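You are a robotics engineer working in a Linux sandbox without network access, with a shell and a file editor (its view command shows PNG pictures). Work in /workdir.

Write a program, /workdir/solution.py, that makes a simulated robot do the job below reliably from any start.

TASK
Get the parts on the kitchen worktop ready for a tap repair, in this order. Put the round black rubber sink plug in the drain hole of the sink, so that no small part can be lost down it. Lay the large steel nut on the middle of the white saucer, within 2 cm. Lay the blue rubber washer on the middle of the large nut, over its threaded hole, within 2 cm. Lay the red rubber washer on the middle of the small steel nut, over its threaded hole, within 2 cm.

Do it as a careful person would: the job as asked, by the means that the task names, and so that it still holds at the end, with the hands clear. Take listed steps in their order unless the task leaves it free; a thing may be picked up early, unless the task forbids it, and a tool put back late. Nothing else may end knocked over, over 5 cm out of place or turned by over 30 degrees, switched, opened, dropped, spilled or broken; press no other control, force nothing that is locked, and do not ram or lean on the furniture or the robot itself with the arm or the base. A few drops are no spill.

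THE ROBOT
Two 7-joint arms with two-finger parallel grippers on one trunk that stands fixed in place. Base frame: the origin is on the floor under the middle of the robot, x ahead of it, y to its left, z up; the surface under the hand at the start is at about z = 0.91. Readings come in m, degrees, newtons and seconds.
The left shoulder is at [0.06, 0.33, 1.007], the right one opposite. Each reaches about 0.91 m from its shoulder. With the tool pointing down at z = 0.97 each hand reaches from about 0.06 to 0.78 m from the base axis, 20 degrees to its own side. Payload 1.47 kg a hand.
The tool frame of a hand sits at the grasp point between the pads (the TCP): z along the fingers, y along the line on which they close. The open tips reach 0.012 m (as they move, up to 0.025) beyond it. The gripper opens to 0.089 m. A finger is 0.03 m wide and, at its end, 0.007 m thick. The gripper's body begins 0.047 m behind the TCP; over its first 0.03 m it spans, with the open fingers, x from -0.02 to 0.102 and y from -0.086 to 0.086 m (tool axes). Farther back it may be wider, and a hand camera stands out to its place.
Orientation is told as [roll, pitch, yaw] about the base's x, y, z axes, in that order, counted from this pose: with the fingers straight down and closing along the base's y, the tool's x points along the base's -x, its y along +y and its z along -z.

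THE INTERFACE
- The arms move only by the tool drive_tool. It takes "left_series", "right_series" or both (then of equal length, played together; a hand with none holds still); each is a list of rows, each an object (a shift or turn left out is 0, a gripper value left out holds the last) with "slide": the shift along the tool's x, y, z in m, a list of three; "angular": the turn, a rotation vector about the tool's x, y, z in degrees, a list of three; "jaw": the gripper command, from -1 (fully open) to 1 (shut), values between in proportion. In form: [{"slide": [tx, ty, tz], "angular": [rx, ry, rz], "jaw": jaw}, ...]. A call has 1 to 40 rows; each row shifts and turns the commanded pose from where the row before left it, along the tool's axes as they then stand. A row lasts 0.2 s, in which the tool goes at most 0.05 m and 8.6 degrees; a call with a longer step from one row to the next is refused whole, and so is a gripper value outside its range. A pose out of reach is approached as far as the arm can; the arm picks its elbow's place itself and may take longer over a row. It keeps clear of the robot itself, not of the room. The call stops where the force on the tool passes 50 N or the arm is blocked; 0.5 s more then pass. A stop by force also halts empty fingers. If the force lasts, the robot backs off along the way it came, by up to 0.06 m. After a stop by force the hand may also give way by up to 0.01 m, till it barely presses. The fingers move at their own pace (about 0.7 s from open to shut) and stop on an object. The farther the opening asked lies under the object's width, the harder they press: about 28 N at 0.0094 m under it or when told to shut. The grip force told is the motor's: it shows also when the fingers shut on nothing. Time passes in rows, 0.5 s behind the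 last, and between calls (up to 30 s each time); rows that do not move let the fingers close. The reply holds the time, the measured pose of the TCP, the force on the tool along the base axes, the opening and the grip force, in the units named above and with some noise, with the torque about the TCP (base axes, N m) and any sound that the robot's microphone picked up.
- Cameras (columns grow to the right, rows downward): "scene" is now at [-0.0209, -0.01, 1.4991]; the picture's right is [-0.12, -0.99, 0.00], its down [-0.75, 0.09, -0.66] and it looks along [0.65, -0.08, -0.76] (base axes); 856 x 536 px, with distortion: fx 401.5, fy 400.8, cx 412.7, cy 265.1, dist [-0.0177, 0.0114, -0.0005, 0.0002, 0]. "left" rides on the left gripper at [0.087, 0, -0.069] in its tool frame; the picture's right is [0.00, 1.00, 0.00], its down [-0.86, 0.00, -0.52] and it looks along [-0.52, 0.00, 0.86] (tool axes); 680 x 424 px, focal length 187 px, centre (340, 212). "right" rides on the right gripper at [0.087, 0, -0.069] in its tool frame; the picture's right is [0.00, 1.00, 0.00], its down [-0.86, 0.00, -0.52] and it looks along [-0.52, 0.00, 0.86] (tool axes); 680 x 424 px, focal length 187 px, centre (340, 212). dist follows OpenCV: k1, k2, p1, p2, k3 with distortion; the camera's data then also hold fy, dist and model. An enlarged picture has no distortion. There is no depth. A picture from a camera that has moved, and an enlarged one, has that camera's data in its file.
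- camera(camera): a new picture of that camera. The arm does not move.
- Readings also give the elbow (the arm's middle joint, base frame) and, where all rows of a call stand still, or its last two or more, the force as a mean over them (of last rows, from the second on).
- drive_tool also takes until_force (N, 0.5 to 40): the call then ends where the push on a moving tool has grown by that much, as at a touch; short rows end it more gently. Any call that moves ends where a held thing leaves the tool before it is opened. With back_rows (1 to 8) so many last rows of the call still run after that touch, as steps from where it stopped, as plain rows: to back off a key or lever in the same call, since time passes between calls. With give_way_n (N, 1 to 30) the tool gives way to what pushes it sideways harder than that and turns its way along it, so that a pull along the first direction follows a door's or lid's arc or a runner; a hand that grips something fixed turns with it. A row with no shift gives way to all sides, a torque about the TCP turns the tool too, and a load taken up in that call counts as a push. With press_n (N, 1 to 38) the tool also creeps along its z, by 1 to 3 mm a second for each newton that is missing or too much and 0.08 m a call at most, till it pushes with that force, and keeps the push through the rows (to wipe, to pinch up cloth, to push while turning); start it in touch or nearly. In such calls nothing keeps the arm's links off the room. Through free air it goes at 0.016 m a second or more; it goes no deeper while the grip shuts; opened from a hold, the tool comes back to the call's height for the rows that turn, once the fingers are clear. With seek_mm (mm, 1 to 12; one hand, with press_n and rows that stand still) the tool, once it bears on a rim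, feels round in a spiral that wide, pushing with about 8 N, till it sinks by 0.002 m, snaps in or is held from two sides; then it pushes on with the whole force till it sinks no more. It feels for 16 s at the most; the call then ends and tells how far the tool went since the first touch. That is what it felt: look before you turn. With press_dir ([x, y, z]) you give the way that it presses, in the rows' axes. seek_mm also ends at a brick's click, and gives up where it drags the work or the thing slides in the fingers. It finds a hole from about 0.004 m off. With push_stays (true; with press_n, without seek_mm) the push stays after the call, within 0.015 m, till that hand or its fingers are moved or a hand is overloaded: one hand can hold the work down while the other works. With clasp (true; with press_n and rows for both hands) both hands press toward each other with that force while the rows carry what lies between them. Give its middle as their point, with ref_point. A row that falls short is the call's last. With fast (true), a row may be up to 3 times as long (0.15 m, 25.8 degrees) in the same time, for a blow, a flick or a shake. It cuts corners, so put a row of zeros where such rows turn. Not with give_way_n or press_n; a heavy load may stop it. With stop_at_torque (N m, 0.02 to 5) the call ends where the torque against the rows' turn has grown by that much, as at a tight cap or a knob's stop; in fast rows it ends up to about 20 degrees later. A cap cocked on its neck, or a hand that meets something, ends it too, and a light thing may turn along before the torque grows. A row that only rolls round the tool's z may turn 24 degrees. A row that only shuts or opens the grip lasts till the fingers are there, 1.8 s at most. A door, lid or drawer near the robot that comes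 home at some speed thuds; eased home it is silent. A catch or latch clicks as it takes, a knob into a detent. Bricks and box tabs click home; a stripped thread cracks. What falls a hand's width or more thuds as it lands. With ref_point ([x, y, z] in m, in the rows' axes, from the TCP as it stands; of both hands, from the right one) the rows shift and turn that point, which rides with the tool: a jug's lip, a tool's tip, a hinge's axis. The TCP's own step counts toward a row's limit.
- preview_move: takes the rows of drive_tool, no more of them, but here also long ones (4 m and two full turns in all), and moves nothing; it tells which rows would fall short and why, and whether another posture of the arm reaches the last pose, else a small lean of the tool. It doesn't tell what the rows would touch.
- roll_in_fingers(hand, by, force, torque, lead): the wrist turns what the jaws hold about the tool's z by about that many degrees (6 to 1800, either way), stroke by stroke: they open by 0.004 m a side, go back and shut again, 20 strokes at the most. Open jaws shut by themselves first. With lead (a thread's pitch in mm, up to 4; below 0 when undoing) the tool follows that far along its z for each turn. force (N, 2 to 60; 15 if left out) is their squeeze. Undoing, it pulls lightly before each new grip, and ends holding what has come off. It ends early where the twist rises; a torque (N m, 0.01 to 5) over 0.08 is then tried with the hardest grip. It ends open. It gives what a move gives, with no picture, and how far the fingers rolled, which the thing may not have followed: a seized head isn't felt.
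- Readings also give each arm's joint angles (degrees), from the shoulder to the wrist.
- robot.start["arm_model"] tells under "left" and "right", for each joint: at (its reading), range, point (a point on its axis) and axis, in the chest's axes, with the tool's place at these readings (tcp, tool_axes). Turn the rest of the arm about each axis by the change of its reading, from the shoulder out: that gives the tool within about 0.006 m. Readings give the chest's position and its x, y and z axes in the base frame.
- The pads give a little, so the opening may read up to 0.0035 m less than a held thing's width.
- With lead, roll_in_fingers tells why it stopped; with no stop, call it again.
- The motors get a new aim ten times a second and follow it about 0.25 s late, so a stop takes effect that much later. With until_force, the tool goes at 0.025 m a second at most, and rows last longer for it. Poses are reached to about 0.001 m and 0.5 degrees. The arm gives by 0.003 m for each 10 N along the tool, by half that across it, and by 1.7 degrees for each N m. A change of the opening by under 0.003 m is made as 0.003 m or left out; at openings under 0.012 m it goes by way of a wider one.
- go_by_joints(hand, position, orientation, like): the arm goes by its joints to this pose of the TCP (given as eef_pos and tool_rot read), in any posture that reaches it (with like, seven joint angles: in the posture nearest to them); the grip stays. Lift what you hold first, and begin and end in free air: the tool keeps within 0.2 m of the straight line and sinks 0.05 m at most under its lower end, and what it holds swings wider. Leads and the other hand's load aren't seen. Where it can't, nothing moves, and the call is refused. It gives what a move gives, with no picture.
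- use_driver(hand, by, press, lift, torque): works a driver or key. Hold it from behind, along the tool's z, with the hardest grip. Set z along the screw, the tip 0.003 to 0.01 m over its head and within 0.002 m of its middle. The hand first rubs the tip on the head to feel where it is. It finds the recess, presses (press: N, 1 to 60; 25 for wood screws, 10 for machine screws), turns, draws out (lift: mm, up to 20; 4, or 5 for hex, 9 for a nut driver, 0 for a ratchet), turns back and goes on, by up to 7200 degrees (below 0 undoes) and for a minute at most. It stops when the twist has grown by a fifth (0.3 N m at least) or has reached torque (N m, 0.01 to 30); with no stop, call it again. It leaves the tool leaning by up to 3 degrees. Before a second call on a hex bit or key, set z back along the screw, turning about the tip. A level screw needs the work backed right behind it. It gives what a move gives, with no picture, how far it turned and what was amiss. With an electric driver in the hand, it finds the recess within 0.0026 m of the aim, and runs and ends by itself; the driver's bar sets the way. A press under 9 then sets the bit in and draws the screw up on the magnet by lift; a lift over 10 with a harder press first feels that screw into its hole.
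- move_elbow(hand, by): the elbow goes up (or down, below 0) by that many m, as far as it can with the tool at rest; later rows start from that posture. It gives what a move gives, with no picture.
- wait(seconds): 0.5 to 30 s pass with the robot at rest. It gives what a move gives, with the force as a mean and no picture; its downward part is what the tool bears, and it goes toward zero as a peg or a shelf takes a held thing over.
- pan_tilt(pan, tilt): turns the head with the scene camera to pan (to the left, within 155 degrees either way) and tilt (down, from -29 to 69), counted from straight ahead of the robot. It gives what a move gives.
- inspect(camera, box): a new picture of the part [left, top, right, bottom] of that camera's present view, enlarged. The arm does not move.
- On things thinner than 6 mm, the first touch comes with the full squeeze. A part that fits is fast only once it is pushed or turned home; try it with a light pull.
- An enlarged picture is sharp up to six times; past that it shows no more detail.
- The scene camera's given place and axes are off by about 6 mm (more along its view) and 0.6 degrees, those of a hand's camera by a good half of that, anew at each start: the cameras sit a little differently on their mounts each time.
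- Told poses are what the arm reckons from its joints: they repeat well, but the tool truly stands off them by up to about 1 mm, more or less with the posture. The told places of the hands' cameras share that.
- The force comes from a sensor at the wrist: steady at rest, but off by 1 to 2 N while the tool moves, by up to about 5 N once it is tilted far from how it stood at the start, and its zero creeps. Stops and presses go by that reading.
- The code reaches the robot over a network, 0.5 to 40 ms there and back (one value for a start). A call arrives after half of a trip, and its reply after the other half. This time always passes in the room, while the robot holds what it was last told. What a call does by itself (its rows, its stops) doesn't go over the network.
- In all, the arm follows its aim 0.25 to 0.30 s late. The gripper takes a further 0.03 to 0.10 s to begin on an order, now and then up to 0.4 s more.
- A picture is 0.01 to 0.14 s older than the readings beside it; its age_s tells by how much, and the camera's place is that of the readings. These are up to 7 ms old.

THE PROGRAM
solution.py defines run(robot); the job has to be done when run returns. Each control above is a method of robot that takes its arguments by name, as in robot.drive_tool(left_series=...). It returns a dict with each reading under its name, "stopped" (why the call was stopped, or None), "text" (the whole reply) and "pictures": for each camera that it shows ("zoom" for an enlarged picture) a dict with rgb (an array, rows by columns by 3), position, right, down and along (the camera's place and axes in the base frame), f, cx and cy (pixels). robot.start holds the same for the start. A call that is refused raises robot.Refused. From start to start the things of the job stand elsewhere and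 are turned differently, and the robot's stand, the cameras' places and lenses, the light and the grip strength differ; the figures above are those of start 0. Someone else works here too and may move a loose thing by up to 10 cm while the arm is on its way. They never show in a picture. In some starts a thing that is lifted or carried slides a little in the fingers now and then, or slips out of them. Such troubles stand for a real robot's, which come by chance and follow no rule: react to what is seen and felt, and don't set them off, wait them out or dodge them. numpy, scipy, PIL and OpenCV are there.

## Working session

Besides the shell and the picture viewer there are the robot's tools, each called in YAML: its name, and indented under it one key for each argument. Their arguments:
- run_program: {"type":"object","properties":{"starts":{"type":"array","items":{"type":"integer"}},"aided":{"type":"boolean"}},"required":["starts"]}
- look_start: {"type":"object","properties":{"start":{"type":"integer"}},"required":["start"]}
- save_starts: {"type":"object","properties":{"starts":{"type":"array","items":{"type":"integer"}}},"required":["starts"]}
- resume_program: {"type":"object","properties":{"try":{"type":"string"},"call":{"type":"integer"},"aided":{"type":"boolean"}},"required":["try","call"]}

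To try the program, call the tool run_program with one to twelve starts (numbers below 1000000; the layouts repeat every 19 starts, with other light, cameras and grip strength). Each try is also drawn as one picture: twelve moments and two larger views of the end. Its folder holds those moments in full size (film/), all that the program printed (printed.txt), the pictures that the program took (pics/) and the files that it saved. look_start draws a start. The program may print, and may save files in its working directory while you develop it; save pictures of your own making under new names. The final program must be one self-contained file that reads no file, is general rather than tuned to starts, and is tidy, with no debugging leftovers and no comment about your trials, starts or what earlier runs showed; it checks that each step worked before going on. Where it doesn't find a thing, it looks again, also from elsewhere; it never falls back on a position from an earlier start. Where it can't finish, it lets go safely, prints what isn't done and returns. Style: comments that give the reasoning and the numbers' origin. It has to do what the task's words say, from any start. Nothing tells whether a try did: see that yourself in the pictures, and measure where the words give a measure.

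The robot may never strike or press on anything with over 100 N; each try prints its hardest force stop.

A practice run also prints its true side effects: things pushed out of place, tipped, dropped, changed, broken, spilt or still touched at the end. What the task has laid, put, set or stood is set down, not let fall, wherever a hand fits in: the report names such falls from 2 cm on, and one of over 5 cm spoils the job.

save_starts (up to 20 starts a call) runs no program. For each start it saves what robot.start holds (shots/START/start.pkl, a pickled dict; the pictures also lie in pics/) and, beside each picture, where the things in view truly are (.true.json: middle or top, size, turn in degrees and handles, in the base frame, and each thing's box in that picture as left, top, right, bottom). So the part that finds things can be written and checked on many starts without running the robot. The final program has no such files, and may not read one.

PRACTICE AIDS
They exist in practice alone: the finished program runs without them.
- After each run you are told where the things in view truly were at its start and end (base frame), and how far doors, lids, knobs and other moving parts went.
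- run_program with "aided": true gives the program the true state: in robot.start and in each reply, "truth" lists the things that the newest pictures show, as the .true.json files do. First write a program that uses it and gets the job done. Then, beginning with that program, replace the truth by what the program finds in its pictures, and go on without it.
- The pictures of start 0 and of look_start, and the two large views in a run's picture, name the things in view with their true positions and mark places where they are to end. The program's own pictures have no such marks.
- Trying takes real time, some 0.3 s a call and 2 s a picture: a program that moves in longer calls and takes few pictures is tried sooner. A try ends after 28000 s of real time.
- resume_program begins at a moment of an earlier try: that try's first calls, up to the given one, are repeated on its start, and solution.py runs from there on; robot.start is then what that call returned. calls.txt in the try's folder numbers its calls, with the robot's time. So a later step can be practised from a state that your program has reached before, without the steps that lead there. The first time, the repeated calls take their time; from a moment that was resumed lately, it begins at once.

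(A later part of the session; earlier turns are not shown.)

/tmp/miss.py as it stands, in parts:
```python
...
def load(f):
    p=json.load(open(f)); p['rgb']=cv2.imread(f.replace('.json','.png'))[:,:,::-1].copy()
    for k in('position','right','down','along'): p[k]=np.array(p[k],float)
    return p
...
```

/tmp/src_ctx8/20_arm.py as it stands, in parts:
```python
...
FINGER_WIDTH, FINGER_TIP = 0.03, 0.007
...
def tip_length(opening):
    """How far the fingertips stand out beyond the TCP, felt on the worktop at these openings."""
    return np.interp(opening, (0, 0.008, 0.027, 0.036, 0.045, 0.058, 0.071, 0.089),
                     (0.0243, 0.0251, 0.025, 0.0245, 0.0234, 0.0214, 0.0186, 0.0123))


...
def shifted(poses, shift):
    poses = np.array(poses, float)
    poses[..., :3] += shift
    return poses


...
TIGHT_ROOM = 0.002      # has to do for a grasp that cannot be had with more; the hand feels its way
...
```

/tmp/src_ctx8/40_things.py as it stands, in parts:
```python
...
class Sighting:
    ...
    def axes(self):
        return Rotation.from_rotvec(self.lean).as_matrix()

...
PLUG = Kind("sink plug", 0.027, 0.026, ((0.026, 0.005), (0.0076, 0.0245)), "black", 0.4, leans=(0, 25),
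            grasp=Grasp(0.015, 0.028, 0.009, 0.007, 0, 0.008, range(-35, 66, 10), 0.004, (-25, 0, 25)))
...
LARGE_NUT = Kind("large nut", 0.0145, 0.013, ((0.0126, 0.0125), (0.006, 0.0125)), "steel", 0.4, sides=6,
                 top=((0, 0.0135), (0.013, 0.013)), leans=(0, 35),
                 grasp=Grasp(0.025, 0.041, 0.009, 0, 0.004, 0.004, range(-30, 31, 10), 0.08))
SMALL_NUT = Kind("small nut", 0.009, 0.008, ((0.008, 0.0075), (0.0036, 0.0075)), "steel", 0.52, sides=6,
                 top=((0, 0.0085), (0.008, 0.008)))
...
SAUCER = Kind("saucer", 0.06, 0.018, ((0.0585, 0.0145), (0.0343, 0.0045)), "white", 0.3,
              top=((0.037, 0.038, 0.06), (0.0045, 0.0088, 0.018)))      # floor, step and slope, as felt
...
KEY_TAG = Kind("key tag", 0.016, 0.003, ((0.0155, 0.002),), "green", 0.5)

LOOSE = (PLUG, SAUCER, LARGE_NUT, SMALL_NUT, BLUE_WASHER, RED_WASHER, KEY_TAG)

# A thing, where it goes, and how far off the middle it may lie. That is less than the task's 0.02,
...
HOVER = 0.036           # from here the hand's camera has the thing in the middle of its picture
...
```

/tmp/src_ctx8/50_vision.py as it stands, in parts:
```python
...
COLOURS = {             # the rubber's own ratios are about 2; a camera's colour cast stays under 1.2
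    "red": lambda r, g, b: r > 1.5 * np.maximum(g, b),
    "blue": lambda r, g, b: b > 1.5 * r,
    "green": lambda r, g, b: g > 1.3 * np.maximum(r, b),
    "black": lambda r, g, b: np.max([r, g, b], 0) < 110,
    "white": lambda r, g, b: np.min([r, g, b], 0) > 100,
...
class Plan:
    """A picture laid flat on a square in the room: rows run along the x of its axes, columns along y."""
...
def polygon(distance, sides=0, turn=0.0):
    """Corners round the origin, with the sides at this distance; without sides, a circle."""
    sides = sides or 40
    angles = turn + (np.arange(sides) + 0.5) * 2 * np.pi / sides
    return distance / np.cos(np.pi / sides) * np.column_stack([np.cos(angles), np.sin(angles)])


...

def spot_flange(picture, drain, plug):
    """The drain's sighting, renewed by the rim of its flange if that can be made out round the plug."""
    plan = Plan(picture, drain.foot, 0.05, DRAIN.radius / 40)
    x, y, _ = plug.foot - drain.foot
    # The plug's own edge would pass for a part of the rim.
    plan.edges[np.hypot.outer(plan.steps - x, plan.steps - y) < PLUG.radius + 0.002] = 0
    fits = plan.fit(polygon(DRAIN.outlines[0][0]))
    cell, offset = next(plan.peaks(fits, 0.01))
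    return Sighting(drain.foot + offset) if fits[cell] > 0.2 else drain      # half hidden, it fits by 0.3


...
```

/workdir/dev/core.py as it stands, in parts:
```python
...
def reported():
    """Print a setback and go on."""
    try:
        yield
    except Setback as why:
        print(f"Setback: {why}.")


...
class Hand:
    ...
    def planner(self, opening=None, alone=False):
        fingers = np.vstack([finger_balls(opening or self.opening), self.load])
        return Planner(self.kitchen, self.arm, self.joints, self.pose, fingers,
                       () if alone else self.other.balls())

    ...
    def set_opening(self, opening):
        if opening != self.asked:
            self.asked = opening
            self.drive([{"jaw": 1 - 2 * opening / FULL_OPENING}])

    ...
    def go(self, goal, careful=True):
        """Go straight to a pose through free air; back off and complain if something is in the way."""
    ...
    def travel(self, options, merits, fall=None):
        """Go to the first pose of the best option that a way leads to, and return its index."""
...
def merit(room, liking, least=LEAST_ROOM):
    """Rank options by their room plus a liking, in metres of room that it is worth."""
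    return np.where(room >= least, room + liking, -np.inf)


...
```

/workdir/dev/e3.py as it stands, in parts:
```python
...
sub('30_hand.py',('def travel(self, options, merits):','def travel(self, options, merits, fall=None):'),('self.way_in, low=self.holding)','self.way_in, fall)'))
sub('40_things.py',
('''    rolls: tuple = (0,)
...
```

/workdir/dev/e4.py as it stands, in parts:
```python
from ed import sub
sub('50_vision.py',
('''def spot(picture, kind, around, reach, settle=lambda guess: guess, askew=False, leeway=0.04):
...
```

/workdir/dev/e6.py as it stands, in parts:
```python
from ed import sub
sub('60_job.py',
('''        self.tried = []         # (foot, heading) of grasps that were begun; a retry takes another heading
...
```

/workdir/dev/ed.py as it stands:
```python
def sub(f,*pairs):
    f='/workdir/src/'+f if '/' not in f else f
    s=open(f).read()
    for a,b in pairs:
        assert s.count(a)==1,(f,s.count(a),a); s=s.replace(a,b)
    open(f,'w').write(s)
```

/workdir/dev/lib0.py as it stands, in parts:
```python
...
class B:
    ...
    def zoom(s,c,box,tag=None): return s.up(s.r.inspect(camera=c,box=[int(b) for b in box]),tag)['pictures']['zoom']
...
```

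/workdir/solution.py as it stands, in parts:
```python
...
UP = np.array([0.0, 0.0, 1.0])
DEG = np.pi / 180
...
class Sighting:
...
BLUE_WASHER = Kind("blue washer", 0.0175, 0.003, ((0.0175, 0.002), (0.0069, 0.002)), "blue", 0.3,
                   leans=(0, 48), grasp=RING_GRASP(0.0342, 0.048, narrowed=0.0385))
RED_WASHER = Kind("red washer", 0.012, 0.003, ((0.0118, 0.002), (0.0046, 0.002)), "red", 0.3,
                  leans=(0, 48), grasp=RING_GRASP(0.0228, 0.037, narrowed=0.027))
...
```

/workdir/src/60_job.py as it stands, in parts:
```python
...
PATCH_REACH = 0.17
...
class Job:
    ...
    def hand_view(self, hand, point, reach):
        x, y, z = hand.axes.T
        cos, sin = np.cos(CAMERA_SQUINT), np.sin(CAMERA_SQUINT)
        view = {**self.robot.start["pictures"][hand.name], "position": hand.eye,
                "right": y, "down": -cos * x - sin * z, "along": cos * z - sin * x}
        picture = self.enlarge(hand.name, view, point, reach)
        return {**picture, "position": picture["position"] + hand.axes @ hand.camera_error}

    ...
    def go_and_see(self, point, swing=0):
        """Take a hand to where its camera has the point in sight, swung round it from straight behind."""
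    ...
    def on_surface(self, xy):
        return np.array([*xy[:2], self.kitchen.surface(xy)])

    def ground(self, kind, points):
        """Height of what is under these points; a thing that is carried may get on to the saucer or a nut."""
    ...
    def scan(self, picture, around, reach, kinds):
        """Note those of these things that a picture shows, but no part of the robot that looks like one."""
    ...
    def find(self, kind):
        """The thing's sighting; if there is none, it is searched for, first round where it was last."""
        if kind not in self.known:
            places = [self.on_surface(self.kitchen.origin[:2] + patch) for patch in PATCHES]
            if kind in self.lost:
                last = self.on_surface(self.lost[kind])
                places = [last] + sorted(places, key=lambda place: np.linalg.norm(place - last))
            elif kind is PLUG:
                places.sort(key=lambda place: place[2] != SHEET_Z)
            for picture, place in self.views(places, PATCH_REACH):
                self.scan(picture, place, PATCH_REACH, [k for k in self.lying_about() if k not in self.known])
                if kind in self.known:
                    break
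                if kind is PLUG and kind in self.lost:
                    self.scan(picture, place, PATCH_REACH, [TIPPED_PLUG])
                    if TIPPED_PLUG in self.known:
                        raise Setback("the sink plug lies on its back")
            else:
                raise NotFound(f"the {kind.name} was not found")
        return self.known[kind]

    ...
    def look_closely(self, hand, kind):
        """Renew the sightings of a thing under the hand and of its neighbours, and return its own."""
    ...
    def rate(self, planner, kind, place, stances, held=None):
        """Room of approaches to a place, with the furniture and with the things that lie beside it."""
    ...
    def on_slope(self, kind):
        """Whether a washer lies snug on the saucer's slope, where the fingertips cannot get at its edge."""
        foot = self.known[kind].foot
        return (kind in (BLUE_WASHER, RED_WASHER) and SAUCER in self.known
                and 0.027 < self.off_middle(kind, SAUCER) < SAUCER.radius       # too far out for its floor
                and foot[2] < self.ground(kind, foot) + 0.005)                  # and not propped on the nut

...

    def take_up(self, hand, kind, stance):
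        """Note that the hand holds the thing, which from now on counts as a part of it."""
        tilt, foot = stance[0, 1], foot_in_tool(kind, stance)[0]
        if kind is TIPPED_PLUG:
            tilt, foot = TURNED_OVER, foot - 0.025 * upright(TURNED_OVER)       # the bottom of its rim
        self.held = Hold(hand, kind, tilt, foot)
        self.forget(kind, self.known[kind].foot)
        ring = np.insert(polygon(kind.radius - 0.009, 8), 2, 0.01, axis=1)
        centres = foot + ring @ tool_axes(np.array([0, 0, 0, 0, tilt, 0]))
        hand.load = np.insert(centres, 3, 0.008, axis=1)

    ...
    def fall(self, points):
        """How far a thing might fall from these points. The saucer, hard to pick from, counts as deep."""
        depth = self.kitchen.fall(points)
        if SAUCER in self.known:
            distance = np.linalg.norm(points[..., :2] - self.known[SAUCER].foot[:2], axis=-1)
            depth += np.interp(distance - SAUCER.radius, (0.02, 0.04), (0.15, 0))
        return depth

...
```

```bash
cd /workdir; cat > /tmp/crops.py <<'E'
import cv2,numpy as np,glob,json,sys
ims=[]
for n in [147,172,174,177,184,205,211,223,234,237,239,250,270,276,281,285,417,421,422,430,487,508,512,514]:
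    f=glob.glob(f'runs/034_start271/pics/{n:03d}_*.png')[0]; j=json.load(open(f[:-4]+'.json')); im=cv2.imread(f)
    o=np.array([.476,-.396,.922])-j['position']; d=o@j['along']
    u=j['cx']+j['f']*(o@j['right'])/d; v=j['cy']+j['f']*(o@j['down'])/d
    s=0.03*j['f']/d
    M=np.array([[s/100,0,u-s],[0,s/100,v-s]])
    c=cv2.warpAffine(im,M,(200,200),flags=cv2.WARP_INVERSE_MAP|cv2.INTER_LINEAR)
    cv2.putText(c,str(n),(4,16),0,.5,(0,255,255),1); ims.append(c)
cv2.imwrite('dev/t.png',np.vstack([np.hstack(ims[i:i+6]) for i in range(0,24,6)]))
E
python3 /tmp/crops.py; cat dev/state.py; ls dev dev/hooks 2>/dev/null; cat src/10_room.py
```

```text
"a Job as it stood after a call of a logged aided run (things level, from the truth)"
import sys; sys.path.insert(0,'/workdir/dev')
from data import *
def job_at(run,call):
    L=pickle.load(open(glob.glob(f'/workdir/runs/{run}*')[0]+'/log.pkl','rb'))['log']; st={};T={}
    for _,_,r in L[:call+1]:
        st.update(r)
        for t in r.get('truth') or []: T[t['name']]=t
    class R: start={**st,'pictures':{'scene':None}}
    j=Job(R); j.kitchen=j.kitchen; j.kitchen.origin[:2]=T['sink outlet']['top'][:2]; j.kitchen.surveyed=True
    for k in (*LOOSE,DRAIN):
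        f=foot({'T':T},k,'T')
        if f is not None: j.known[k]=Sighting(f,T[NAMES[k.name]].get('yaw',0)*DEG)
    return j,T
dev:
60_job_old.txt
aid.py
build.py
cal.pkl
calls.py
caps.py
carve.py
check.py
core.py
cw.py
data.py
e1.py
e2.py
e3.py
e4.py
e5.py
e6.py
e7.py
ed.py
events.py
extra.json
falsefit.py
g.py
kin.py
lib0.py
log.py
m0.png
m1.png
m2.png
m3.png
m4.png
mock.py
mont.py
moves.pkl
occ.pkl
ortho.py
q.py
replay.py
show.py
showocc.py
sight.py
sink.py
state.py
stress.py
t.png
t_drag.py
t_drop.py
t_off.py
t_plug.py
t_probe.py
t_wash.py
tab.py
tab2.py
tile.py
tri.py
v.py
va.py
verb.py
x.py
x2.py
# --------------------------------------------------------------------------------------------------
# The kitchen. Sizes were triangulated from pictures; x and y count from the middle of the drain,
# z from the floor. The robot stands square to the worktop, so only the drain's place is unknown.
# --------------------------------------------------------------------------------------------------

WORKTOP_Z, SHEET_Z, BASIN_Z = 0.910, 0.912, 0.767
FRONT_EDGE, BACK_WALL = -0.295, 0.31
WORKTOP = (FRONT_EDGE, BACK_WALL, -1.355, 0.295)    # x from, to, y from, to
SHEET = (-0.21, 0.25, -0.505, 0.22)                 # the sink's steel sheet
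BASIN = (-0.165, 0.165, -0.177, 0.18)

FIXTURE_BOXES = (                               # lowest corner, highest corner
    ((BACK_WALL, -3, 0), (3, 3, 3)),
    ((-3, 0.285, 0), (3, 3, 3)),                # left wall
    ((-0.85, 0.21, 0.6), (-0.42, 3, 1.45)),     # towels on it
    ((-0.34, -3, 0), (3, -1.31, 3)),            # tall cupboard with its handles
    ((-0.09, -3, 1.38), (3, 3, 3)),             # wall cupboards with their handles
    ((-0.34, -3, 0), (-0.29, 3, 0.87)),         # handles under the worktop
    ((0.296, -0.468, 1.03), (3, -0.378, 1.12)),  # socket
    ((-0.017, 0.226, 0), (0.131, 3, 0.942)),    # sponge
)
FIXTURE_RODS = (                                # radius, corners of the middle line
    (0.023, (0.124, -0.319, 0.9), (0.124, -0.319, 1.062)),                          # tap
    (0.013, (0.135, -0.319, 1.062), (0.03, -0.319, 1.072)),                         # lever
    (0.014, (0.115, -0.3, 1.016), (0.024, -0.098, 1.051), (0.024, -0.1, 1.035)),    # spout
    (0.014, (0.106, -0.277, 1.02), (0.106, -0.277, 0.955), (0.091, -0.248, 0.955),  # cloth on it
     (0.091, -0.248, 1.025), (0.077, -0.219, 1.03), (0.077, -0.219, 0.955),
     (0.062, -0.19, 0.955), (0.062, -0.19, 1.035)),
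    (0.02, (0.28, -0.423, 1.075), (0.3, -0.423, 1.075)),                            # mains plug
    (0.007, (0.27, -0.423, 1.075), (0.245, -0.423, 1.066), (0.228, -0.424, 1.035),  # its cord
     (0.238, -0.43, 0.975), (0.255, -0.47, 0.925), (0.245, -0.56, 0.915), (0.165, -0.895, 0.915)),
    (0.088, (0.135, -0.98, 0.9), (0.135, -0.98, 1.09)),                             # kettle
    (0.03, (0.159, -1.094, 0.95), (0.159, -1.094, 1.14)),                           # its handle
    (0.02, (0.055, -1.052, 0.948), (0.1, -1.01, 0.948)),                            # its switch
    (0.036, (0.19, 0.255, 0.9), (0.19, 0.255, 1.15)),                               # two bottles
    (0.03, (0.273, 0.229, 0.9), (0.273, 0.229, 1.12)),
)


def inset(xy, rectangle):
    """How far points lie inside a rectangle (negative outside)."""
    x0, x1, y0, y1 = rectangle
    x, y = xy[..., 0], xy[..., 1]
    return np.minimum(np.minimum(x - x0, x1 - x), np.minimum(y - y0, y1 - y))


def from_box(points, low, high):
    beyond = np.maximum(low - points, points - high)
    return np.linalg.norm(np.maximum(beyond, 0), axis=-1) + np.minimum(beyond.max(-1), 0)


def from_line(points, a, b):
    along = np.subtract(b, a)
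    share = np.clip((points - a) @ along / (along @ along), 0, 1)
    return np.linalg.norm(points - a - share[..., None] * along, axis=-1)


class Field:
    """A distance function tabulated on a grid, so that whole paths are quickly checked."""

    def __init__(self, distance, low, high, cell):
        self.low, self.cell = np.array(low), cell
        axes = [np.arange(a, b + cell, cell) for a, b in zip(low, high)]
        grid = np.stack(np.meshgrid(*axes, indexing="ij"), -1)
        self.table = distance(grid.reshape(-1, 3)).reshape(grid.shape[:3]).astype(np.float32)

    def __call__(self, points):
        index = np.moveaxis((points - self.low) / self.cell, -1, 0)
        return ndimage.map_coordinates(self.table, index, order=1, mode="nearest")


class Kitchen:
    """Distances from points in the base frame to the furniture."""

    def __init__(self):
        self.origin = np.zeros(3)               # on the floor under the drain
        self.surveyed = False                   # whether a close look has borne that out
        self.field = Field(self.tabulate, (-0.9, -1.4, 0.72), (0.34, 0.32, 1.5), 0.0125)

    @staticmethod
    def tabulate(points):
        distance = np.min([from_box(points, *box) for box in FIXTURE_BOXES], axis=0)
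        for radius, *corners in FIXTURE_RODS:
            for a, b in zip(corners, corners[1:]):
                distance = np.minimum(distance, from_line(points, a, b) - radius)
        return distance

    def from_fixtures(self, points):
        return self.field(points - self.origin)

    def from_counter(self, points):
        """Distance to the worktop and to the walls and floor of the basin."""
        local = points - self.origin
        aside = np.maximum(inset(local, BASIN), FRONT_EDGE - local[..., 0])
        above = local[..., 2] - SHEET_Z
        rim = np.where((aside > 0) & (above > 0), np.hypot(aside, above), np.maximum(aside, above))
        return np.minimum(rim, local[..., 2] - BASIN_Z)

    def surface(self, xy):
        """Height of the counter or of the basin's floor at these places."""
        local = xy[..., :2] - self.origin[:2]
        return np.select([inset(local, BASIN) > 0, inset(local, SHEET) > 0], [BASIN_Z, SHEET_Z], WORKTOP_Z)

    def fall(self, points):
        """How far a thing that slipped at these points might fall; near the front edge, to the floor."""
        local = points - self.origin
        ground = np.where(inset(local, BASIN) > -0.02, BASIN_Z, WORKTOP_Z)
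        return local[..., 2] - ground * np.clip((local[..., 0] - FRONT_EDGE) / 0.06, 0, 1)

    def share_in_sight(self, eyes, point):
        """For each eye, how much of a plug's breadth round the point no furniture hides."""
        rim = point + 0.02 * np.array([(1, 0, 0.4), (-1, 0, 0.4), (0, 1, 0.4), (0, -1, 0.4), (0, 0, 1)])
        rays = np.linspace(rim[:, None], eyes, 30)
        return (np.minimum(self.from_fixtures(rays), self.from_counter(rays)).min(0) > 0.002).mean(0)
```

View /workdir/dev/t.png

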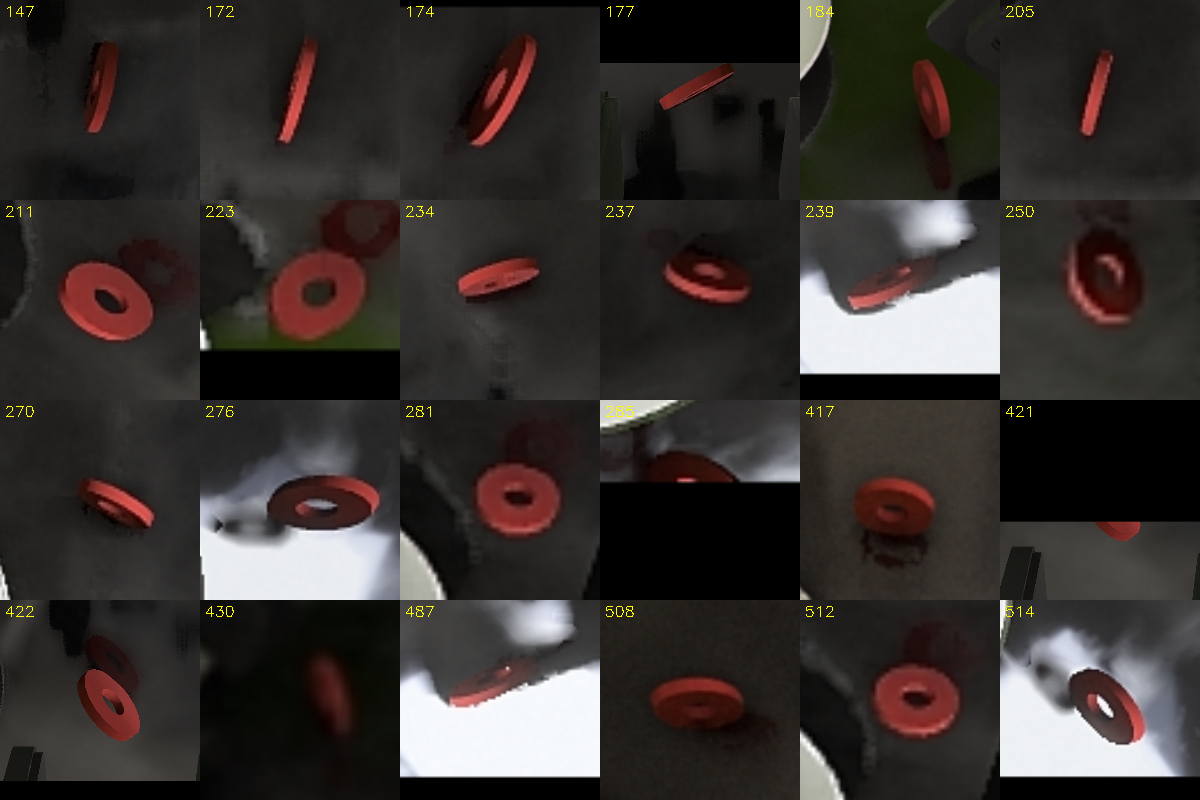

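```bash
cd /workdir; cat src/00_head.py; sed -n 1,75p src/20_arm.py; cat dev/t_wash.py dev/data.py dev/build.py dev/ed.py dev/log.py dev/verb.py dev/check.py
```

```text
"""Get the parts on the kitchen worktop ready for a tap repair.

The sink plug goes in the drain, the large nut on the saucer, the blue washer on the large nut and
the red washer on the small nut, in this order.

The head camera finds the sink, which places a model of the fitted kitchen. Every move is planned
against that model. A loose thing is looked for with the head and the hand cameras, and looked at
again from just above it before the fingers go down, since someone may have moved it. Heights are
felt, not trusted. A step counts as done only when a picture shows the thing in its place.

Lengths are in metres and angles in radians. A pose is [x, y, z, heading, tilt, roll] of the
TCP. The hand's camera is on the side that the heading points to, a positive tilt swings the
fingertips that way, and a positive roll swings them to the left of it.
"""
from collections import Counter, namedtuple
from contextlib import contextmanager, suppress
from dataclasses import dataclass, field, replace
from functools import partial
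from itertools import islice

import cv2
import numpy as np
from scipy import ndimage
from scipy.spatial.distance import cdist
from scipy.spatial.transform import Rotation

HANDS = ("left", "right")
UP = np.array([0.0, 0.0, 1.0])
DEG = np.pi / 180
RANDOM = np.random.default_rng(0)


class Setback(Exception):
    """A step did not work; the message says why."""


class NoWay(Setback):
    """No way to the goal was found, and nothing has moved."""


class NotFound(Setback):
    """A search has come to nothing."""


@contextmanager
def reported():
    """Print a setback and go on."""
    try:
        yield
    except Setback as why:
        print(f"Setback: {why}.")


# --------------------------------------------------------------------------------------------------
# The robot's body, as balls. Shapes were measured from its outline in pictures.
# --------------------------------------------------------------------------------------------------

FULL_OPENING = 0.089
FINGER_WIDTH, FINGER_TIP = 0.03, 0.007
CAMERA_IN_TOOL = np.array([0.087, 0.0, -0.069])
CAMERA_SQUINT = 31 * DEG                        # by which the hand's camera looks at the fingers
HEAD_AND_MAST = (0.09, (-0.102, 0, 0.7), (-0.102, 0, 1.45), (-0.03, 0, 1.5))

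LINK_RODS = (                                   # left arm: joint (from 0) that carries it, radius, line
    (1, 0.058, (0, -0.06, 0), (0, -0.06, 0.1), (0, 0, 0.11), (0, 0, 0.24)),
    (2, 0.052, (0, 0, -0.05), (0.052, -0.015, 0), (0.052, 0.07, 0)),
    (3, 0.05, (0, 0.07, 0), (-0.078, 0.05, 0.09), (-0.078, 0, 0.12), (-0.078, 0, 0.2)),
    (4, 0.04, (0, 0, -0.15), (0, 0.055, -0.07), (0, 0.055, 0)),
    (5, 0.04, (0, 0.03, 0), (0, -0.015, 0), (-0.076, 0, 0), (-0.076, 0, 0.08)),
)
HAND_RODS = (                                   # in the tool's axes: radius, line
    (0.042, (0, 0, -0.17), (0, 0, -0.13)),                                  # flange
    (0.035, (0, -0.02, -0.105), (0, 0.02, -0.105)),                         # body
    (0.026, (0, -0.029, -0.07), (0, 0.029, -0.07)),
    (0.014, (0, -0.05, -0.145), (0, 0.05, -0.145)),                         # connectors
    (0.02, (-0.04, 0, -0.082), (-0.04, 0, -0.102)),                         # box on the back
    (0.011, (0.04, 0, -0.112), (0.078, 0, -0.085)),                         # camera bracket
    (0.021, (0.088, 0, -0.072), (0.088, 0, -0.073)),                        # camera
)


def tip_length(opening):
    """How far the fingertips stand out beyond the TCP, felt on the worktop at these openings."""
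    return np.interp(opening, (0, 0.008, 0.027, 0.036, 0.045, 0.058, 0.071, 0.089),
                     (0.0243, 0.0251, 0.025, 0.0245, 0.0234, 0.0214, 0.0186, 0.0123))


def balls_along(radius, *corners):
    """Rows of [x, y, z, radius] that lie close enough together to fill a bent rod."""
    centres = [corners[0]]
    for a, b in zip(corners, corners[1:]):
        count = int(np.linalg.norm(np.subtract(b, a)) / max(radius, 0.014)) + 1
        centres.extend(np.linspace(a, b, count + 1)[1:])
    return np.column_stack([centres, np.full(len(centres), radius)])


def finger_balls(opening):
    """A finger thickens from its tip up to the knee of its linkage."""
    tip, balls = tip_length(opening), []
    for side in (-1, 1):
        for radius, x, (y0, z0), (y1, z1) in ((0.008, -0.008, (0.002, 0.008), (0.011, 0.035)),
                                              (0.008, 0.008, (0.002, 0.008), (0.011, 0.035)),
                                              (0.016, 0.0, (0.01, 0.048), (0.03, 0.072))):
            balls.append(balls_along(radius, (x, side * (opening / 2 + y0), tip - z0),
                                     (x, side * (opening / 2 + y1), tip - z1)))
    return np.vstack(balls)


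def tool_axes(poses):
    """The tool's x, y and z axes, as columns."""
    (ch, ct, cr), (sh, st, sr) = (np.moveaxis(f(poses[..., 3:]), -1, 0) for f in (np.cos, np.sin))
    ahead = np.stack([ch, sh, 0 * ch], -1)
    left = np.stack([-sh * cr, ch * cr, sr], -1)
    up = np.stack([sh * sr, -ch * sr, cr], -1)
    ct, st = ct[..., None], st[..., None]
    return np.stack([ct * ahead + st * up, -left, st * ahead - ct * up], -1)


def as_poses(positions, axes):
    x, y, z = np.moveaxis(axes, (-1, -2), (0, 1))
    angles = np.arctan2(y[0], -y[1]), np.arctan2(x[2], -z[2]), -np.arcsin(y[2])
    return np.concatenate([positions, np.stack(angles, -1)], -1)


def shifted(poses, shift):
    poses = np.array(poses, float)
    poses[..., :3] += shift
    return poses
def run(robot):
    job = Job(robot); T = {}
    def truth(n):
        for t in job.readings.get('truth') or []: T[t['name']] = t
        return T[n]
    job.kitchen.origin[:2] = job.locate_sink(); job.kitchen.surveyed = True
    left, h = job.hands; left.park(); h.park()
    rng = np.random.default_rng(1); res = {}
    name, kind = 'trap washer', BLUE_WASHER; W = kind.grasp.width
    home = job.kitchen.origin + (-0.06, -0.66, 0.91)
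    def pose(xy, z, head, roll=0): return np.array([xy[0], xy[1], 0.91 + z + tip_length(0.048), head, 0, roll])
    h.set_opening(0.048)
    c = truth(name)['centre']; h.travel(pose(c, 0.04, 0)[None, None], [0]); robot.camera(camera='right')
    V = _VARIANTS
    for i in range(_N):
        v = list(V)[i % len(V)]; press, stages = V[v]
        t = truth(name); c = np.array(t['centre'])
        if c[2] > 0.9125 or c[2] < 0.9: print('odd', t); break
        if i % len(V) == 0: head, roll, off = rng.uniform(-0.3, 0.3), rng.choice([-1, 1]) * rng.uniform(0.25, 0.55) * DEG, rng.uniform(-0.0007, 0.0007, 2)
        try:
            if np.linalg.norm(c[:2] - h.position[:2]) > 0.004:
                h.go(shifted(h.aim, (0.965 - h.aim[2]) * UP), False); h.go(pose(c[:2] + off, 0.03, head, roll), False)
            h.go(pose(c[:2] + off, 0.005, head, roll), False)
            h.feel_down(0.009, press)
            for w in stages:
                if w == 'feel': h.go(shifted(h.aim, 0.003 * UP), False); h.feel_down(0.008, press)
                else: h.set_opening(W + w)
            F = h.reading('force') @ h.axes; ok = h.holding; w, G = h.opening, h.reading('grip_force')
            if ok:
                h.go(shifted(h.aim, 0.008 * UP), False); t2 = truth(name); ok = t2['centre'][2] > 0.913
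                if np.linalg.norm(c[:2] - home[:2]) > 0.03:
                    h.go(pose(c, 0.03, head), False); h.go(pose(home, 0.03, head), False)
                h.go(pose(h.aim, 0.002, head), False)
        except Setback as e: print('setback', e)
        h.set_opening(0.048); t3 = truth(name)
        res.setdefault(v, []).append(ok)
        print(v, 'roll %.2f' % (roll / DEG), F.round(1), w, G, 'tilt %d' % t2['tilt'] if ok else 'MISS %.3f' % np.linalg.norm(t3['centre'] - c), file=open('wash.txt', 'a'))
    print({v: (int(sum(r)), len(r)) for v, r in res.items()})
    h.go(shifted(h.aim, 0.04 * UP), False)
_VARIANTS = {'A': (2.5, [-0.0036]), 'B': (8, [-0.0036]), 'C': (2.5, [0.005, 'feel', -0.0036]), 'D': (2.5, [-0.0018]), 'E': (8, [0.005, -0.0018])}
_N = 100
import sys,glob,pickle,json,os; sys.path.insert(0,'/workdir/dev')
import numpy as np,cv2,core
from core import *
np.set_printoptions(suppress=True,linewidth=200,precision=4)
NAMES={'sink plug':'sink plug','tipped plug':'sink plug','large nut':'m sixteen nut','small nut':'m ten nut','blue washer':'trap washer','red washer':'hose washer','saucer':'saucer','key tag':'key tag','drain':'sink outlet'}
KINDS={k.name:k for k in (*LOOSE,DRAIN,TIPPED_PLUG)}
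def pictures(pattern):
    for d in sorted(glob.glob(f'/workdir/runs/{pattern}*')):
        if not os.path.exists(d+'/log.pkl'): continue
        L=pickle.load(open(d+'/log.pkl','rb')); files=[f for f in sorted(glob.glob(d+'/pics/*.png')) if '/000_' not in f]
        st={};T={};n=0;asked={'left':.089,'right':.089}
        for i,(name,args,r) in enumerate(L['log']):
            st.update(r)
            for h in HANDS:
                for row in args.get(h+'_series',[]):
                    if 'jaw' in row: asked[h]=(1-row['jaw'])/2*.089
            for t in r.get('truth') or []: T[t['name']]=t
            if i==0: continue
            for c,p in (r.get('pictures') or {}).items():
                p=dict(p); f=files[n]; n+=1
                p['rgb']=cv2.imread(f)[:,:,::-1].copy(); p['file']=f; p['id']=d.split('/')[-1][:3]+d.split('start')[-1].rjust(4,'_')+'/'+f.split('/')[-1][:3]; p['run']=d
                p['cam']=cam=args.get('camera','scene'); p['T']=dict(T); p['queries']=[q for q in L['queries'] if q[0]==i]
                for k in('position','right','down','along'): p[k]=np.array(p[k],float)
                if cam in HANDS:
                    p['tcp']=np.array(st[cam+'_eef_pos']); p['axes']=Rotation.from_euler('xyz',st[cam+'_tool_rot'],degrees=True).as_matrix()@TOOL_AT_REST; p['w']=st[cam+'_width']; p['holding']=p['w']>asked[cam]+.0015
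                yield p
def foot(p,kind,T='truth'):
    t=p[T].get(NAMES[kind.name])
    if t is None: return None
    if kind is DRAIN: return np.array(t['top'])
    return np.array([*t['centre'][:2],t['foot_top_z'][0]])
def calibrated(pattern):
    C=pickle.load(open('/workdir/dev/cal.pkl','rb'))
    for p in pictures(pattern):
        if (p['id'][:7],p['cam']) in C: p['position']=p['position']+p['axes']@C[p['id'][:7],p['cam']]
        yield p
def poly(r,sides,turn=0):
    n=sides or 32; a=turn+(np.arange(n+1)+.5)*2*np.pi/n
    return r/(np.cos(np.pi/n) if sides else 1)*np.column_stack([np.cos(a),np.sin(a)])
def kitchen(xy):
    k=Kitchen(); k.origin[:2]=xy; return k
import glob,sys
src=''.join(open(f).read() for f in sorted(glob.glob('/workdir/src/*.py')))
open('/workdir/dev/core.py','w').write(src)
if len(sys.argv)>1:
    for h in sys.argv[1:]:
        if h!='final': src+='\n\n'+open(f'/workdir/dev/{h}.py').read()
    open('/workdir/solution.py','w').write(src.rstrip('\n')+'\n')
def sub(f,*pairs):
    f='/workdir/src/'+f if '/' not in f else f
    s=open(f).read()
    for a,b in pairs:
        assert s.count(a)==1,(f,s.count(a),a); s=s.replace(a,b)
    open(f,'w').write(s)
import pickle as _pickle, time as _time
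class _Logged:
    def __init__(s, robot):
        s._r = robot; s.start = robot.start; s.Refused = robot.Refused; s.log = []; s.T = {}; s.note('start', {}, robot.start)
    def note(s, name, args, reply):
        for t in reply.get('truth') or []: s.T[t['name']] = t
        for p in (reply.get('pictures') or {}).values():
            p['truth'] = {t['name']: t for t in reply.get('truth') or []}; p['call'] = len(s.log)
        s.log.append((name, args, {k: ({c: {a: b for a, b in p.items() if a != 'rgb'} for c, p in v.items()} if k == 'pictures' and v else v) for k, v in reply.items()}))
    def __getattr__(s, name):
        def call(**args):
            reply = getattr(s._r, name)(**args); s.note(name, args, reply); return reply
        return call
_run = run
QUERIES = []
def run(robot):
    r = _Logged(robot); t = _time.time()
    try: _run(r)
    finally:
        _pickle.dump({'log': r.log, 'queries': QUERIES}, open('log.pkl', 'wb')); print('cpu', round(_time.process_time()), 'wall', round(_time.time() - t))
_travel = Hand.travel
def _tr(self, options, merits, fall=None):
    i = _travel(self, options, merits, fall); o = options[i][0]
    print('  #%d' % len(self.robot.log), self.name[0], (o[:3] - self.kitchen.origin).round(3), np.degrees(o[3:]).round(), 'm %.3f' % merits[i], file=open('verb.txt', 'a'))
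    return i
Hand.travel = _tr
# prints every sighting next to the truth (aided runs); the program itself does not use the truth
_NAMES={'sink plug':'sink plug','tipped plug':'sink plug','large nut':'m sixteen nut','small nut':'m ten nut','blue washer':'trap washer','red washer':'hose washer','saucer':'saucer','key tag':'key tag','drain':'sink outlet'}
_spot = spot
def spot(picture, kind, around, reach, *a, **k):
    s = _spot(picture, kind, around, reach, *a, **k)
    QUERIES.append((picture['call'], kind.name, np.array(around), reach, np.array(picture['position']), s and (s.foot, s.turn, s.size, s.fit, s.lean)))
    return s
```

```bash
cd /workdir; cp solution.py /tmp/solution_run034.py; cd dev; cat > /tmp/e.py <<'E'
from ed import sub
sub('50_vision.py',('''def spot_flange(picture, drain, plug):''','''def spot_on_edge(picture, kind, around, reach):
    """The sighting of a washer that stands on its edge, or None. From above it is a streak of its colour."""
    plan = Plan(picture, around + kind.radius * UP, reach, 0.0007)
    coloured = COLOURS[kind.colour](*np.moveaxis(plan.image, 2, 0)) & plan.seen
    for outline in cv2.findContours(coloured.astype(np.uint8), cv2.RETR_EXTERNAL, cv2.CHAIN_APPROX_NONE)[0]:
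        cells = cv2.boxPoints(cv2.minAreaRect(outline))[:, ::-1]
        corners = np.insert((cells - plan.count) * plan.cell, 2, 0, axis=1)
        across, along = sorted(np.diff(corners[:3], axis=0), key=np.linalg.norm)
        breadth, length = np.linalg.norm([across, along], axis=1)
        if abs(length / (2 * kind.radius) - 1) < 0.2 and 0.002 < breadth < 0.6 * length:
            return Sighting(around + corners.mean(0), lean=90 * DEG * along / length)
    return None


def spot_flange(picture, drain, plug):'''))
E
PYTHONPATH=. python3 /tmp/e.py; python3 build.py
cat > /tmp/edge1.py <<'E'
import sys; sys.path.insert(0,'/workdir/dev')
from data import *
import time
for f in sorted(glob.glob('/workdir/runs/034_start271/pics/*zoom.png')):
    p=json.load(open(f[:-4]+'.json')); p['rgb']=cv2.imread(f)[:,:,::-1].copy()
    for k in('position','right','down','along'): p[k]=np.array(p[k],float)
    t=time.time()
    for kind in (RED_WASHER,BLUE_WASHER):
        s=spot_on_edge(p,kind,np.array([.42,-.38,.91]),.17)
        if s: print(f[-12:],kind.name,s.foot,round(np.degrees(np.arctan2(s.lean[1],s.lean[0]))%180),round(time.time()-t,2))
E
OMP_NUM_THREADS=1 python3 /tmp/edge1.py
```

```text
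099_zoom.png blue washer [ 0.2833 -0.4372  0.91  ] 75 0.05
100_zoom.png red washer [ 0.3158 -0.4998  0.91  ] 74 0.03
127_zoom.png red washer [ 0.3168 -0.5048  0.91  ] 75 0.03
144_zoom.png red washer [ 0.3744 -0.3708  0.91  ] 84 0.03
147_zoom.png red washer [ 0.4787 -0.396   0.91  ] 169 0.03
151_zoom.png red washer [ 0.4764 -0.3949  0.91  ] 169 0.03
172_zoom.png red washer [ 0.4775 -0.3948  0.91  ] 166 0.02
174_zoom.png red washer [ 0.4777 -0.3957  0.91  ] 150 0.03
177_zoom.png red washer [ 0.478  -0.3923  0.91  ] 164 0.03
178_zoom.png red washer [ 0.4779 -0.3921  0.91  ] 163 0.03
179_zoom.png red washer [ 0.4775 -0.3914  0.91  ] 164 0.03
180_zoom.png red washer [ 0.4777 -0.3916  0.91  ] 164 0.03
185_zoom.png red washer [ 0.4777 -0.3916  0.91  ] 164 0.03
188_zoom.png red washer [ 0.4777 -0.3914  0.91  ] 163 0.03
205_zoom.png red washer [ 0.4778 -0.3947  0.91  ] 164 0.02
207_zoom.png red washer [ 0.4782 -0.3956  0.91  ] 153 0.03
234_zoom.png red washer [ 0.4784 -0.3905  0.91  ] 163 0.03
239_zoom.png red washer [ 0.4739 -0.3901  0.91  ] 0 0.03
270_zoom.png red washer [ 0.471  -0.3958  0.91  ] 170 0.03
283_zoom.png blue washer [ 0.5543 -0.333   0.91  ] 35 0.05
330_zoom.png red washer [ 0.4776 -0.3948  0.91  ] 165 0.03
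332_zoom.png red washer [ 0.4775 -0.3952  0.91  ] 151 0.03
334_zoom.png red washer [ 0.4779 -0.3925  0.91  ] 164 0.03
335_zoom.png red washer [ 0.4778 -0.3925  0.91  ] 165 0.03
336_zoom.png red washer [ 0.4775 -0.3919  0.91  ] 164 0.03
337_zoom.png red washer [ 0.4776 -0.392   0.91  ] 162 0.03
341_zoom.png red washer [ 0.4776 -0.3922  0.91  ] 162 0.03
344_zoom.png red washer [ 0.4773 -0.3917  0.91  ] 163 0.03
361_zoom.png red washer [ 0.4775 -0.3944  0.91  ] 165 0.03
363_zoom.png red washer [ 0.4778 -0.3957  0.91  ] 150 0.03
378_zoom.png blue washer [ 0.56   -0.3515  0.91  ] 30 0.06
389_zoom.png red washer [ 0.4787 -0.3905  0.91  ] 165 0.03
393_zoom.png red washer [ 0.4749 -0.3906  0.91  ] 176 0.03
425_zoom.png red washer [ 0.4709 -0.3919  0.91  ] 166 0.03
426_zoom.png red washer [ 0.4708 -0.3917  0.91  ] 165 0.03
427_zoom.png red washer [ 0.4703 -0.3919  0.91  ] 166 0.03
428_zoom.png red washer [ 0.4702 -0.3918  0.91  ] 166 0.03
432_zoom.png red washer [ 0.4701 -0.3918  0.91  ] 166 0.03
433_zoom.png red washer [ 0.4629 -0.3992  0.91  ] 147 0.03
435_zoom.png red washer [ 0.4699 -0.3917  0.91  ] 166 0.03
453_zoom.png red washer [ 0.4777 -0.3946  0.91  ] 164 0.03
455_zoom.png red washer [ 0.4779 -0.3956  0.91  ] 150 0.03
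470_zoom.png blue washer [ 0.5626 -0.3587  0.91  ] 30 0.05
481_zoom.png red washer [ 0.4786 -0.3912  0.91  ] 171 0.03
487_zoom.png red washer [ 0.4746 -0.3908  0.91  ] 0 0.03
514_zoom.png red washer [ 0.4729 -0.3981  0.91  ] 14 0.03
```

```bash
cd /workdir/dev; cat > /tmp/e.py <<'E'
from ed import sub
sub('50_vision.py',('''    coloured = COLOURS[kind.colour](*np.moveaxis(plan.image, 2, 0)) & plan.seen
    for outline in cv2.findContours(coloured.astype(np.uint8), cv2.RETR_EXTERNAL, cv2.CHAIN_APPROX_NONE)[0]:
''','''    coloured = COLOURS[kind.colour](*np.moveaxis(plan.image, 2, 0)).astype(np.uint8)
    for outline in cv2.findContours(coloured, cv2.RETR_EXTERNAL, cv2.CHAIN_APPROX_NONE)[0]:
'''))
sub('40_things.py',('''LOOSE = (PLUG, SAUCER, LARGE_NUT, SMALL_NUT, BLUE_WASHER, RED_WASHER, KEY_TAG)
''','''WASHERS = (BLUE_WASHER, RED_WASHER)
LOOSE = (PLUG, SAUCER, LARGE_NUT, SMALL_NUT, *WASHERS, KEY_TAG)
'''))
sub('60_job.py',('''                if kind in self.known:
                    break
                if kind is PLUG and''','''                if kind in WASHERS and kind in self.lost and kind not in self.known:
                    with reported():
                        self.check_on_edge(picture, kind, place)
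                if kind in self.known:
                    break
                if kind is PLUG and'''),
('''(kind in (BLUE_WASHER, RED_WASHER) and SAUCER''','''(kind in WASHERS and SAUCER'''),
('''    def take_up(self, hand, kind, stance):''','''    def check_on_edge(self, picture, kind, around):
        """A washer that fell may stand on its edge. If a picture suggests so, look at it from above."""
        streak = spot_on_edge(picture, kind, around, PATCH_REACH)
        if streak is not None:
            around = self.on_surface(streak.foot)
            hand = self.go_and_see(around)
            picture = self.hand_view(hand, around, 0.06)
            self.scan(picture, around, 0.04, [kind])
            streak = spot_on_edge(picture, kind, around, 0.05)
            if kind not in self.known and streak is not None:
                self.tip_over(hand, kind, streak)

    def tip_over(self, hand, kind, washer):
        """Push a standing washer over with the back of the shut fingers, to its freer side."""
        options, liking = [], []
        for way in washer.axes[:, 2] * [[1], [-1]]:
            path = washer.foot + np.outer((-0.022, 0.004), way)
            swept = np.linspace(*path, 5)[:, None] + np.insert(polygon(FINGER_WIDTH / 2), 2, 0, axis=1)
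            # High up it topples before it slides, and the tips have to pass over the saucer and the nuts.
            path[:, 2] = tip_length(0) + max(self.ground(kind, washer.foot) + 1.4 * kind.radius,
                                             self.ground(kind, swept).max() + 0.002)
            landing = washer.foot + np.outer((1, 2, 3), kind.radius * way)
            for heading in np.arctan2(way[1], way[0]) + np.array([90, -90]) * DEG:
                start, end = np.column_stack([path, [(heading, 0, 0)] * 2])
                options.append([shifted(start, HOVER * UP), start, end, shifted(end, HOVER * UP)])
                liking.append(-np.mean(self.ground(kind, landing) + 0.1 * self.fall(landing)))
        options = np.array(options)
        hand.set_opening(0)
        poses = options[hand.travel(options, merit(hand.planner().rate(options), liking, TIGHT_ROOM))]
        for pose in poses[1:]:
            hand.go(pose)
        self.known[kind] = Sighting(self.on_surface(poses[2]))
        self.look_closely(hand, kind)

    def take_up(self, hand, kind, stance):'''))
E
PYTHONPATH=. python3 /tmp/e.py; python3 build.py; OMP_NUM_THREADS=1 python3 /tmp/edge1.py | grep -v "0\.4[67]"; sed -n 76,278p ../src/20_arm.py | grep -n "ROOM\|def " 
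```

```text
3:def between(start, end):
10:def stride(step):
18:    def __init__(self, model, chest, side):
36:    def frames(self, joints):
46:    def follow(self, joints, paths):
68:    def balls(self, joints, fingers):
81:LEAST_ROOM = 0.008      # covers the error of the kitchen's model and of its place
82:TIGHT_ROOM = 0.002      # has to do for a grasp that cannot be had with more; the hand feels its way
83:AMPLE_ROOM = 0.035      # more than this is not worth a detour
89:def subdivide(corners, step):
101:    def __init__(self, kitchen, arm, joints, pose, fingers, other_arm=()):
107:    def room(self, postures, misses, travelling=True):
122:                       AMPLE_ROOM * (1.5 - misses.ravel() / 0.004)], axis=0)
123:        return np.minimum(room, AMPLE_ROOM).reshape(misses.shape)
125:    def unwound(self, poses):
127:        def bearing(pose):
134:    def rate(self, options):
143:    def route(self, option, way_in, fall):
149:        def judge(corners, step):
157:            least = np.minimum(room[:, 0], np.maximum(room[:, -1], TIGHT_ROOM)) - 0.001
158:            breach = (np.maximum(np.minimum(LEAST_ROOM, least) - room.min(1), 0)
159:                      + np.maximum(min(LEAST_ROOM, promised - 0.001) - last, 0))
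161:            pinch = (1 - room[:, 1:] / AMPLE_ROOM) ** 2
192:    def legs(self, corners):
```

```bash
cd /workdir; sed -n '/^AMPLE_ROOM\|^LEAST_ROOM\|^TIGHT_ROOM/p' src/20_arm.py; sed -n '/    def room/,/    def route/p' src/20_arm.py; cat dev/t_drop.py | head -60; python3 - <<'E'
import json
for n in ('020','050','052'):
    j=json.load(open(f'runs/034_start271/pics/{n}_zoom.json')); print(j['position'])
E
cat shots/*/pics/000_scene.true.json 2>/dev/null | head -0; ls shots
```

```text
LEAST_ROOM = 0.008      # covers the error of the kitchen's model and of its place
TIGHT_ROOM = 0.002      # has to do for a grasp that cannot be had with more; the hand feels its way
AMPLE_ROOM = 0.035      # more than this is not worth a detour
    def room(self, postures, misses, travelling=True):
        """Least clearance in each posture; being out of reach or near a joint's end counts too."""
        joints = postures.reshape(-1, 7)
        centres, radii, parts = self.arm.balls(joints, self.fingers)
        counter = self.kitchen.from_counter(centres) - radii
        # The counter's height is well known, so a little more than the travel height is ample.
        counter[:, parts == 2] = 3 * (counter[:, parts == 2] - TRAVEL_HEIGHT) if travelling else np.inf
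        furniture = np.minimum(self.kitchen.from_fixtures(centres) - radii, counter)
        distance = np.minimum(furniture - ARM_MARGIN * (parts == 0),
                              self.from_body(centres) - radii - SELF_MARGIN)
        own_shoulder = np.linalg.norm(centres[:, parts > 0] - self.arm.shoulder, axis=2).min(1) - 0.14
        slack = np.minimum(joints - self.arm.limits[:, 0], self.arm.limits[:, 1] - joints).min(1)
        # Twisted past a right angle, the upper arm tends to roll over into a posture with little range.
        twist = 0.012 + 0.04 * np.maximum(100 * DEG - np.abs(joints[:, 2]), 0)
        room = np.min([distance.min(1), own_shoulder, 0.1 * slack, twist,
                       AMPLE_ROOM * (1.5 - misses.ravel() / 0.004)], axis=0)
        return np.minimum(room, AMPLE_ROOM).reshape(misses.shape)

    def unwound(self, poses):
        """The poses with headings that keep the last joint nearest to the middle of its range."""
        def bearing(pose):
            return np.arctan2(pose[..., 1] - self.arm.shoulder[1], pose[..., 0] - self.arm.shoulder[0])
        middle = self.pose[3] - self.arm.side * self.joints[6] + bearing(poses) - bearing(self.pose)
        poses = np.array(poses)
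        poses[..., 3] += 2 * np.pi * np.round((middle - poses[..., 3]) / (2 * np.pi))
        return poses

    def rate(self, options):
        """Least room of each option (count, poses, 6): a pose to travel to and the approach from it."""
        options = self.unwound(options)
        way = np.linspace(self.pose, options[:, 0], 16, axis=1)
        postures, misses = self.arm.follow(self.joints, np.concatenate([way, options], 1))
        postures, misses = postures[:, 16:], misses[:, 16:]
        return np.minimum(self.room(postures[:, :1], misses[:, :1])[:, 0],
                          self.room(postures, misses, travelling=False).min(1))

    def route(self, option, way_in, fall):
# experiment: let things fall on purpose, to practise the recovery
_lower = Job.lower
_DROPS = {PLUG: [], LARGE_NUT: [], BLUE_WASHER: [0.045, 0.035, 0.05], RED_WASHER: [0.011, 0.016]}
_SKIP_PLUG = True
def _drop(self, seat, stance, push=0):
    hand, kind, _, foot = self.held
    if not _DROPS.get(kind): return _lower(self, seat, stance, push)
    r, a = _DROPS[kind].pop(0), np.random.default_rng(len(self.robot.log)).uniform(0, 6.28)
    hand.go(shifted(approaches(kind, seat, stance, foot)[0, -1], (r * np.cos(a), r * np.sin(a), 0.04) if np.isscalar(r) else r))
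    hand.set_opening(kind.grasp.opening)
    self.robot.wait(seconds=1)
    t = self.robot.T[_NAMES[kind.name]]
    print('DROP', len(self.robot.log), kind.name, 'r', r, '->', np.round(np.linalg.norm((np.array(t['centre']) - seat.foot)[:2]), 3), 'z', t['centre'][2], 'tilt', t['tilt'])
    if kind is PLUG and t['tilt'] > 30: _DROPS[kind].clear()
    raise Setback('dropped')
Job.lower = _drop
ATTEMPTS = 12
if _SKIP_PLUG: STEPS = STEPS[1:]
_put = Job.put_down
def _pd(self, keep_for=None):
    print('     at call', len(self.robot.log)); _put(self, keep_for)
Job.put_down = _pd
[-0.0189, -0.0142, 1.5032]
[0.5661, 0.3367, 0.9374]
[-0.0189, -0.0142, 1.5032]
0
1
10
11
113
12
13
132
14
15
151
16
17
170
18
189
19
2
20
208
21
22
23
24
25
26
27
28
29
3
30
31
32
33
34
35
36
37
38
39
4
40
41
42
43
44
45
46
47
48
49
5
56
6
7
75
8
9
94
```

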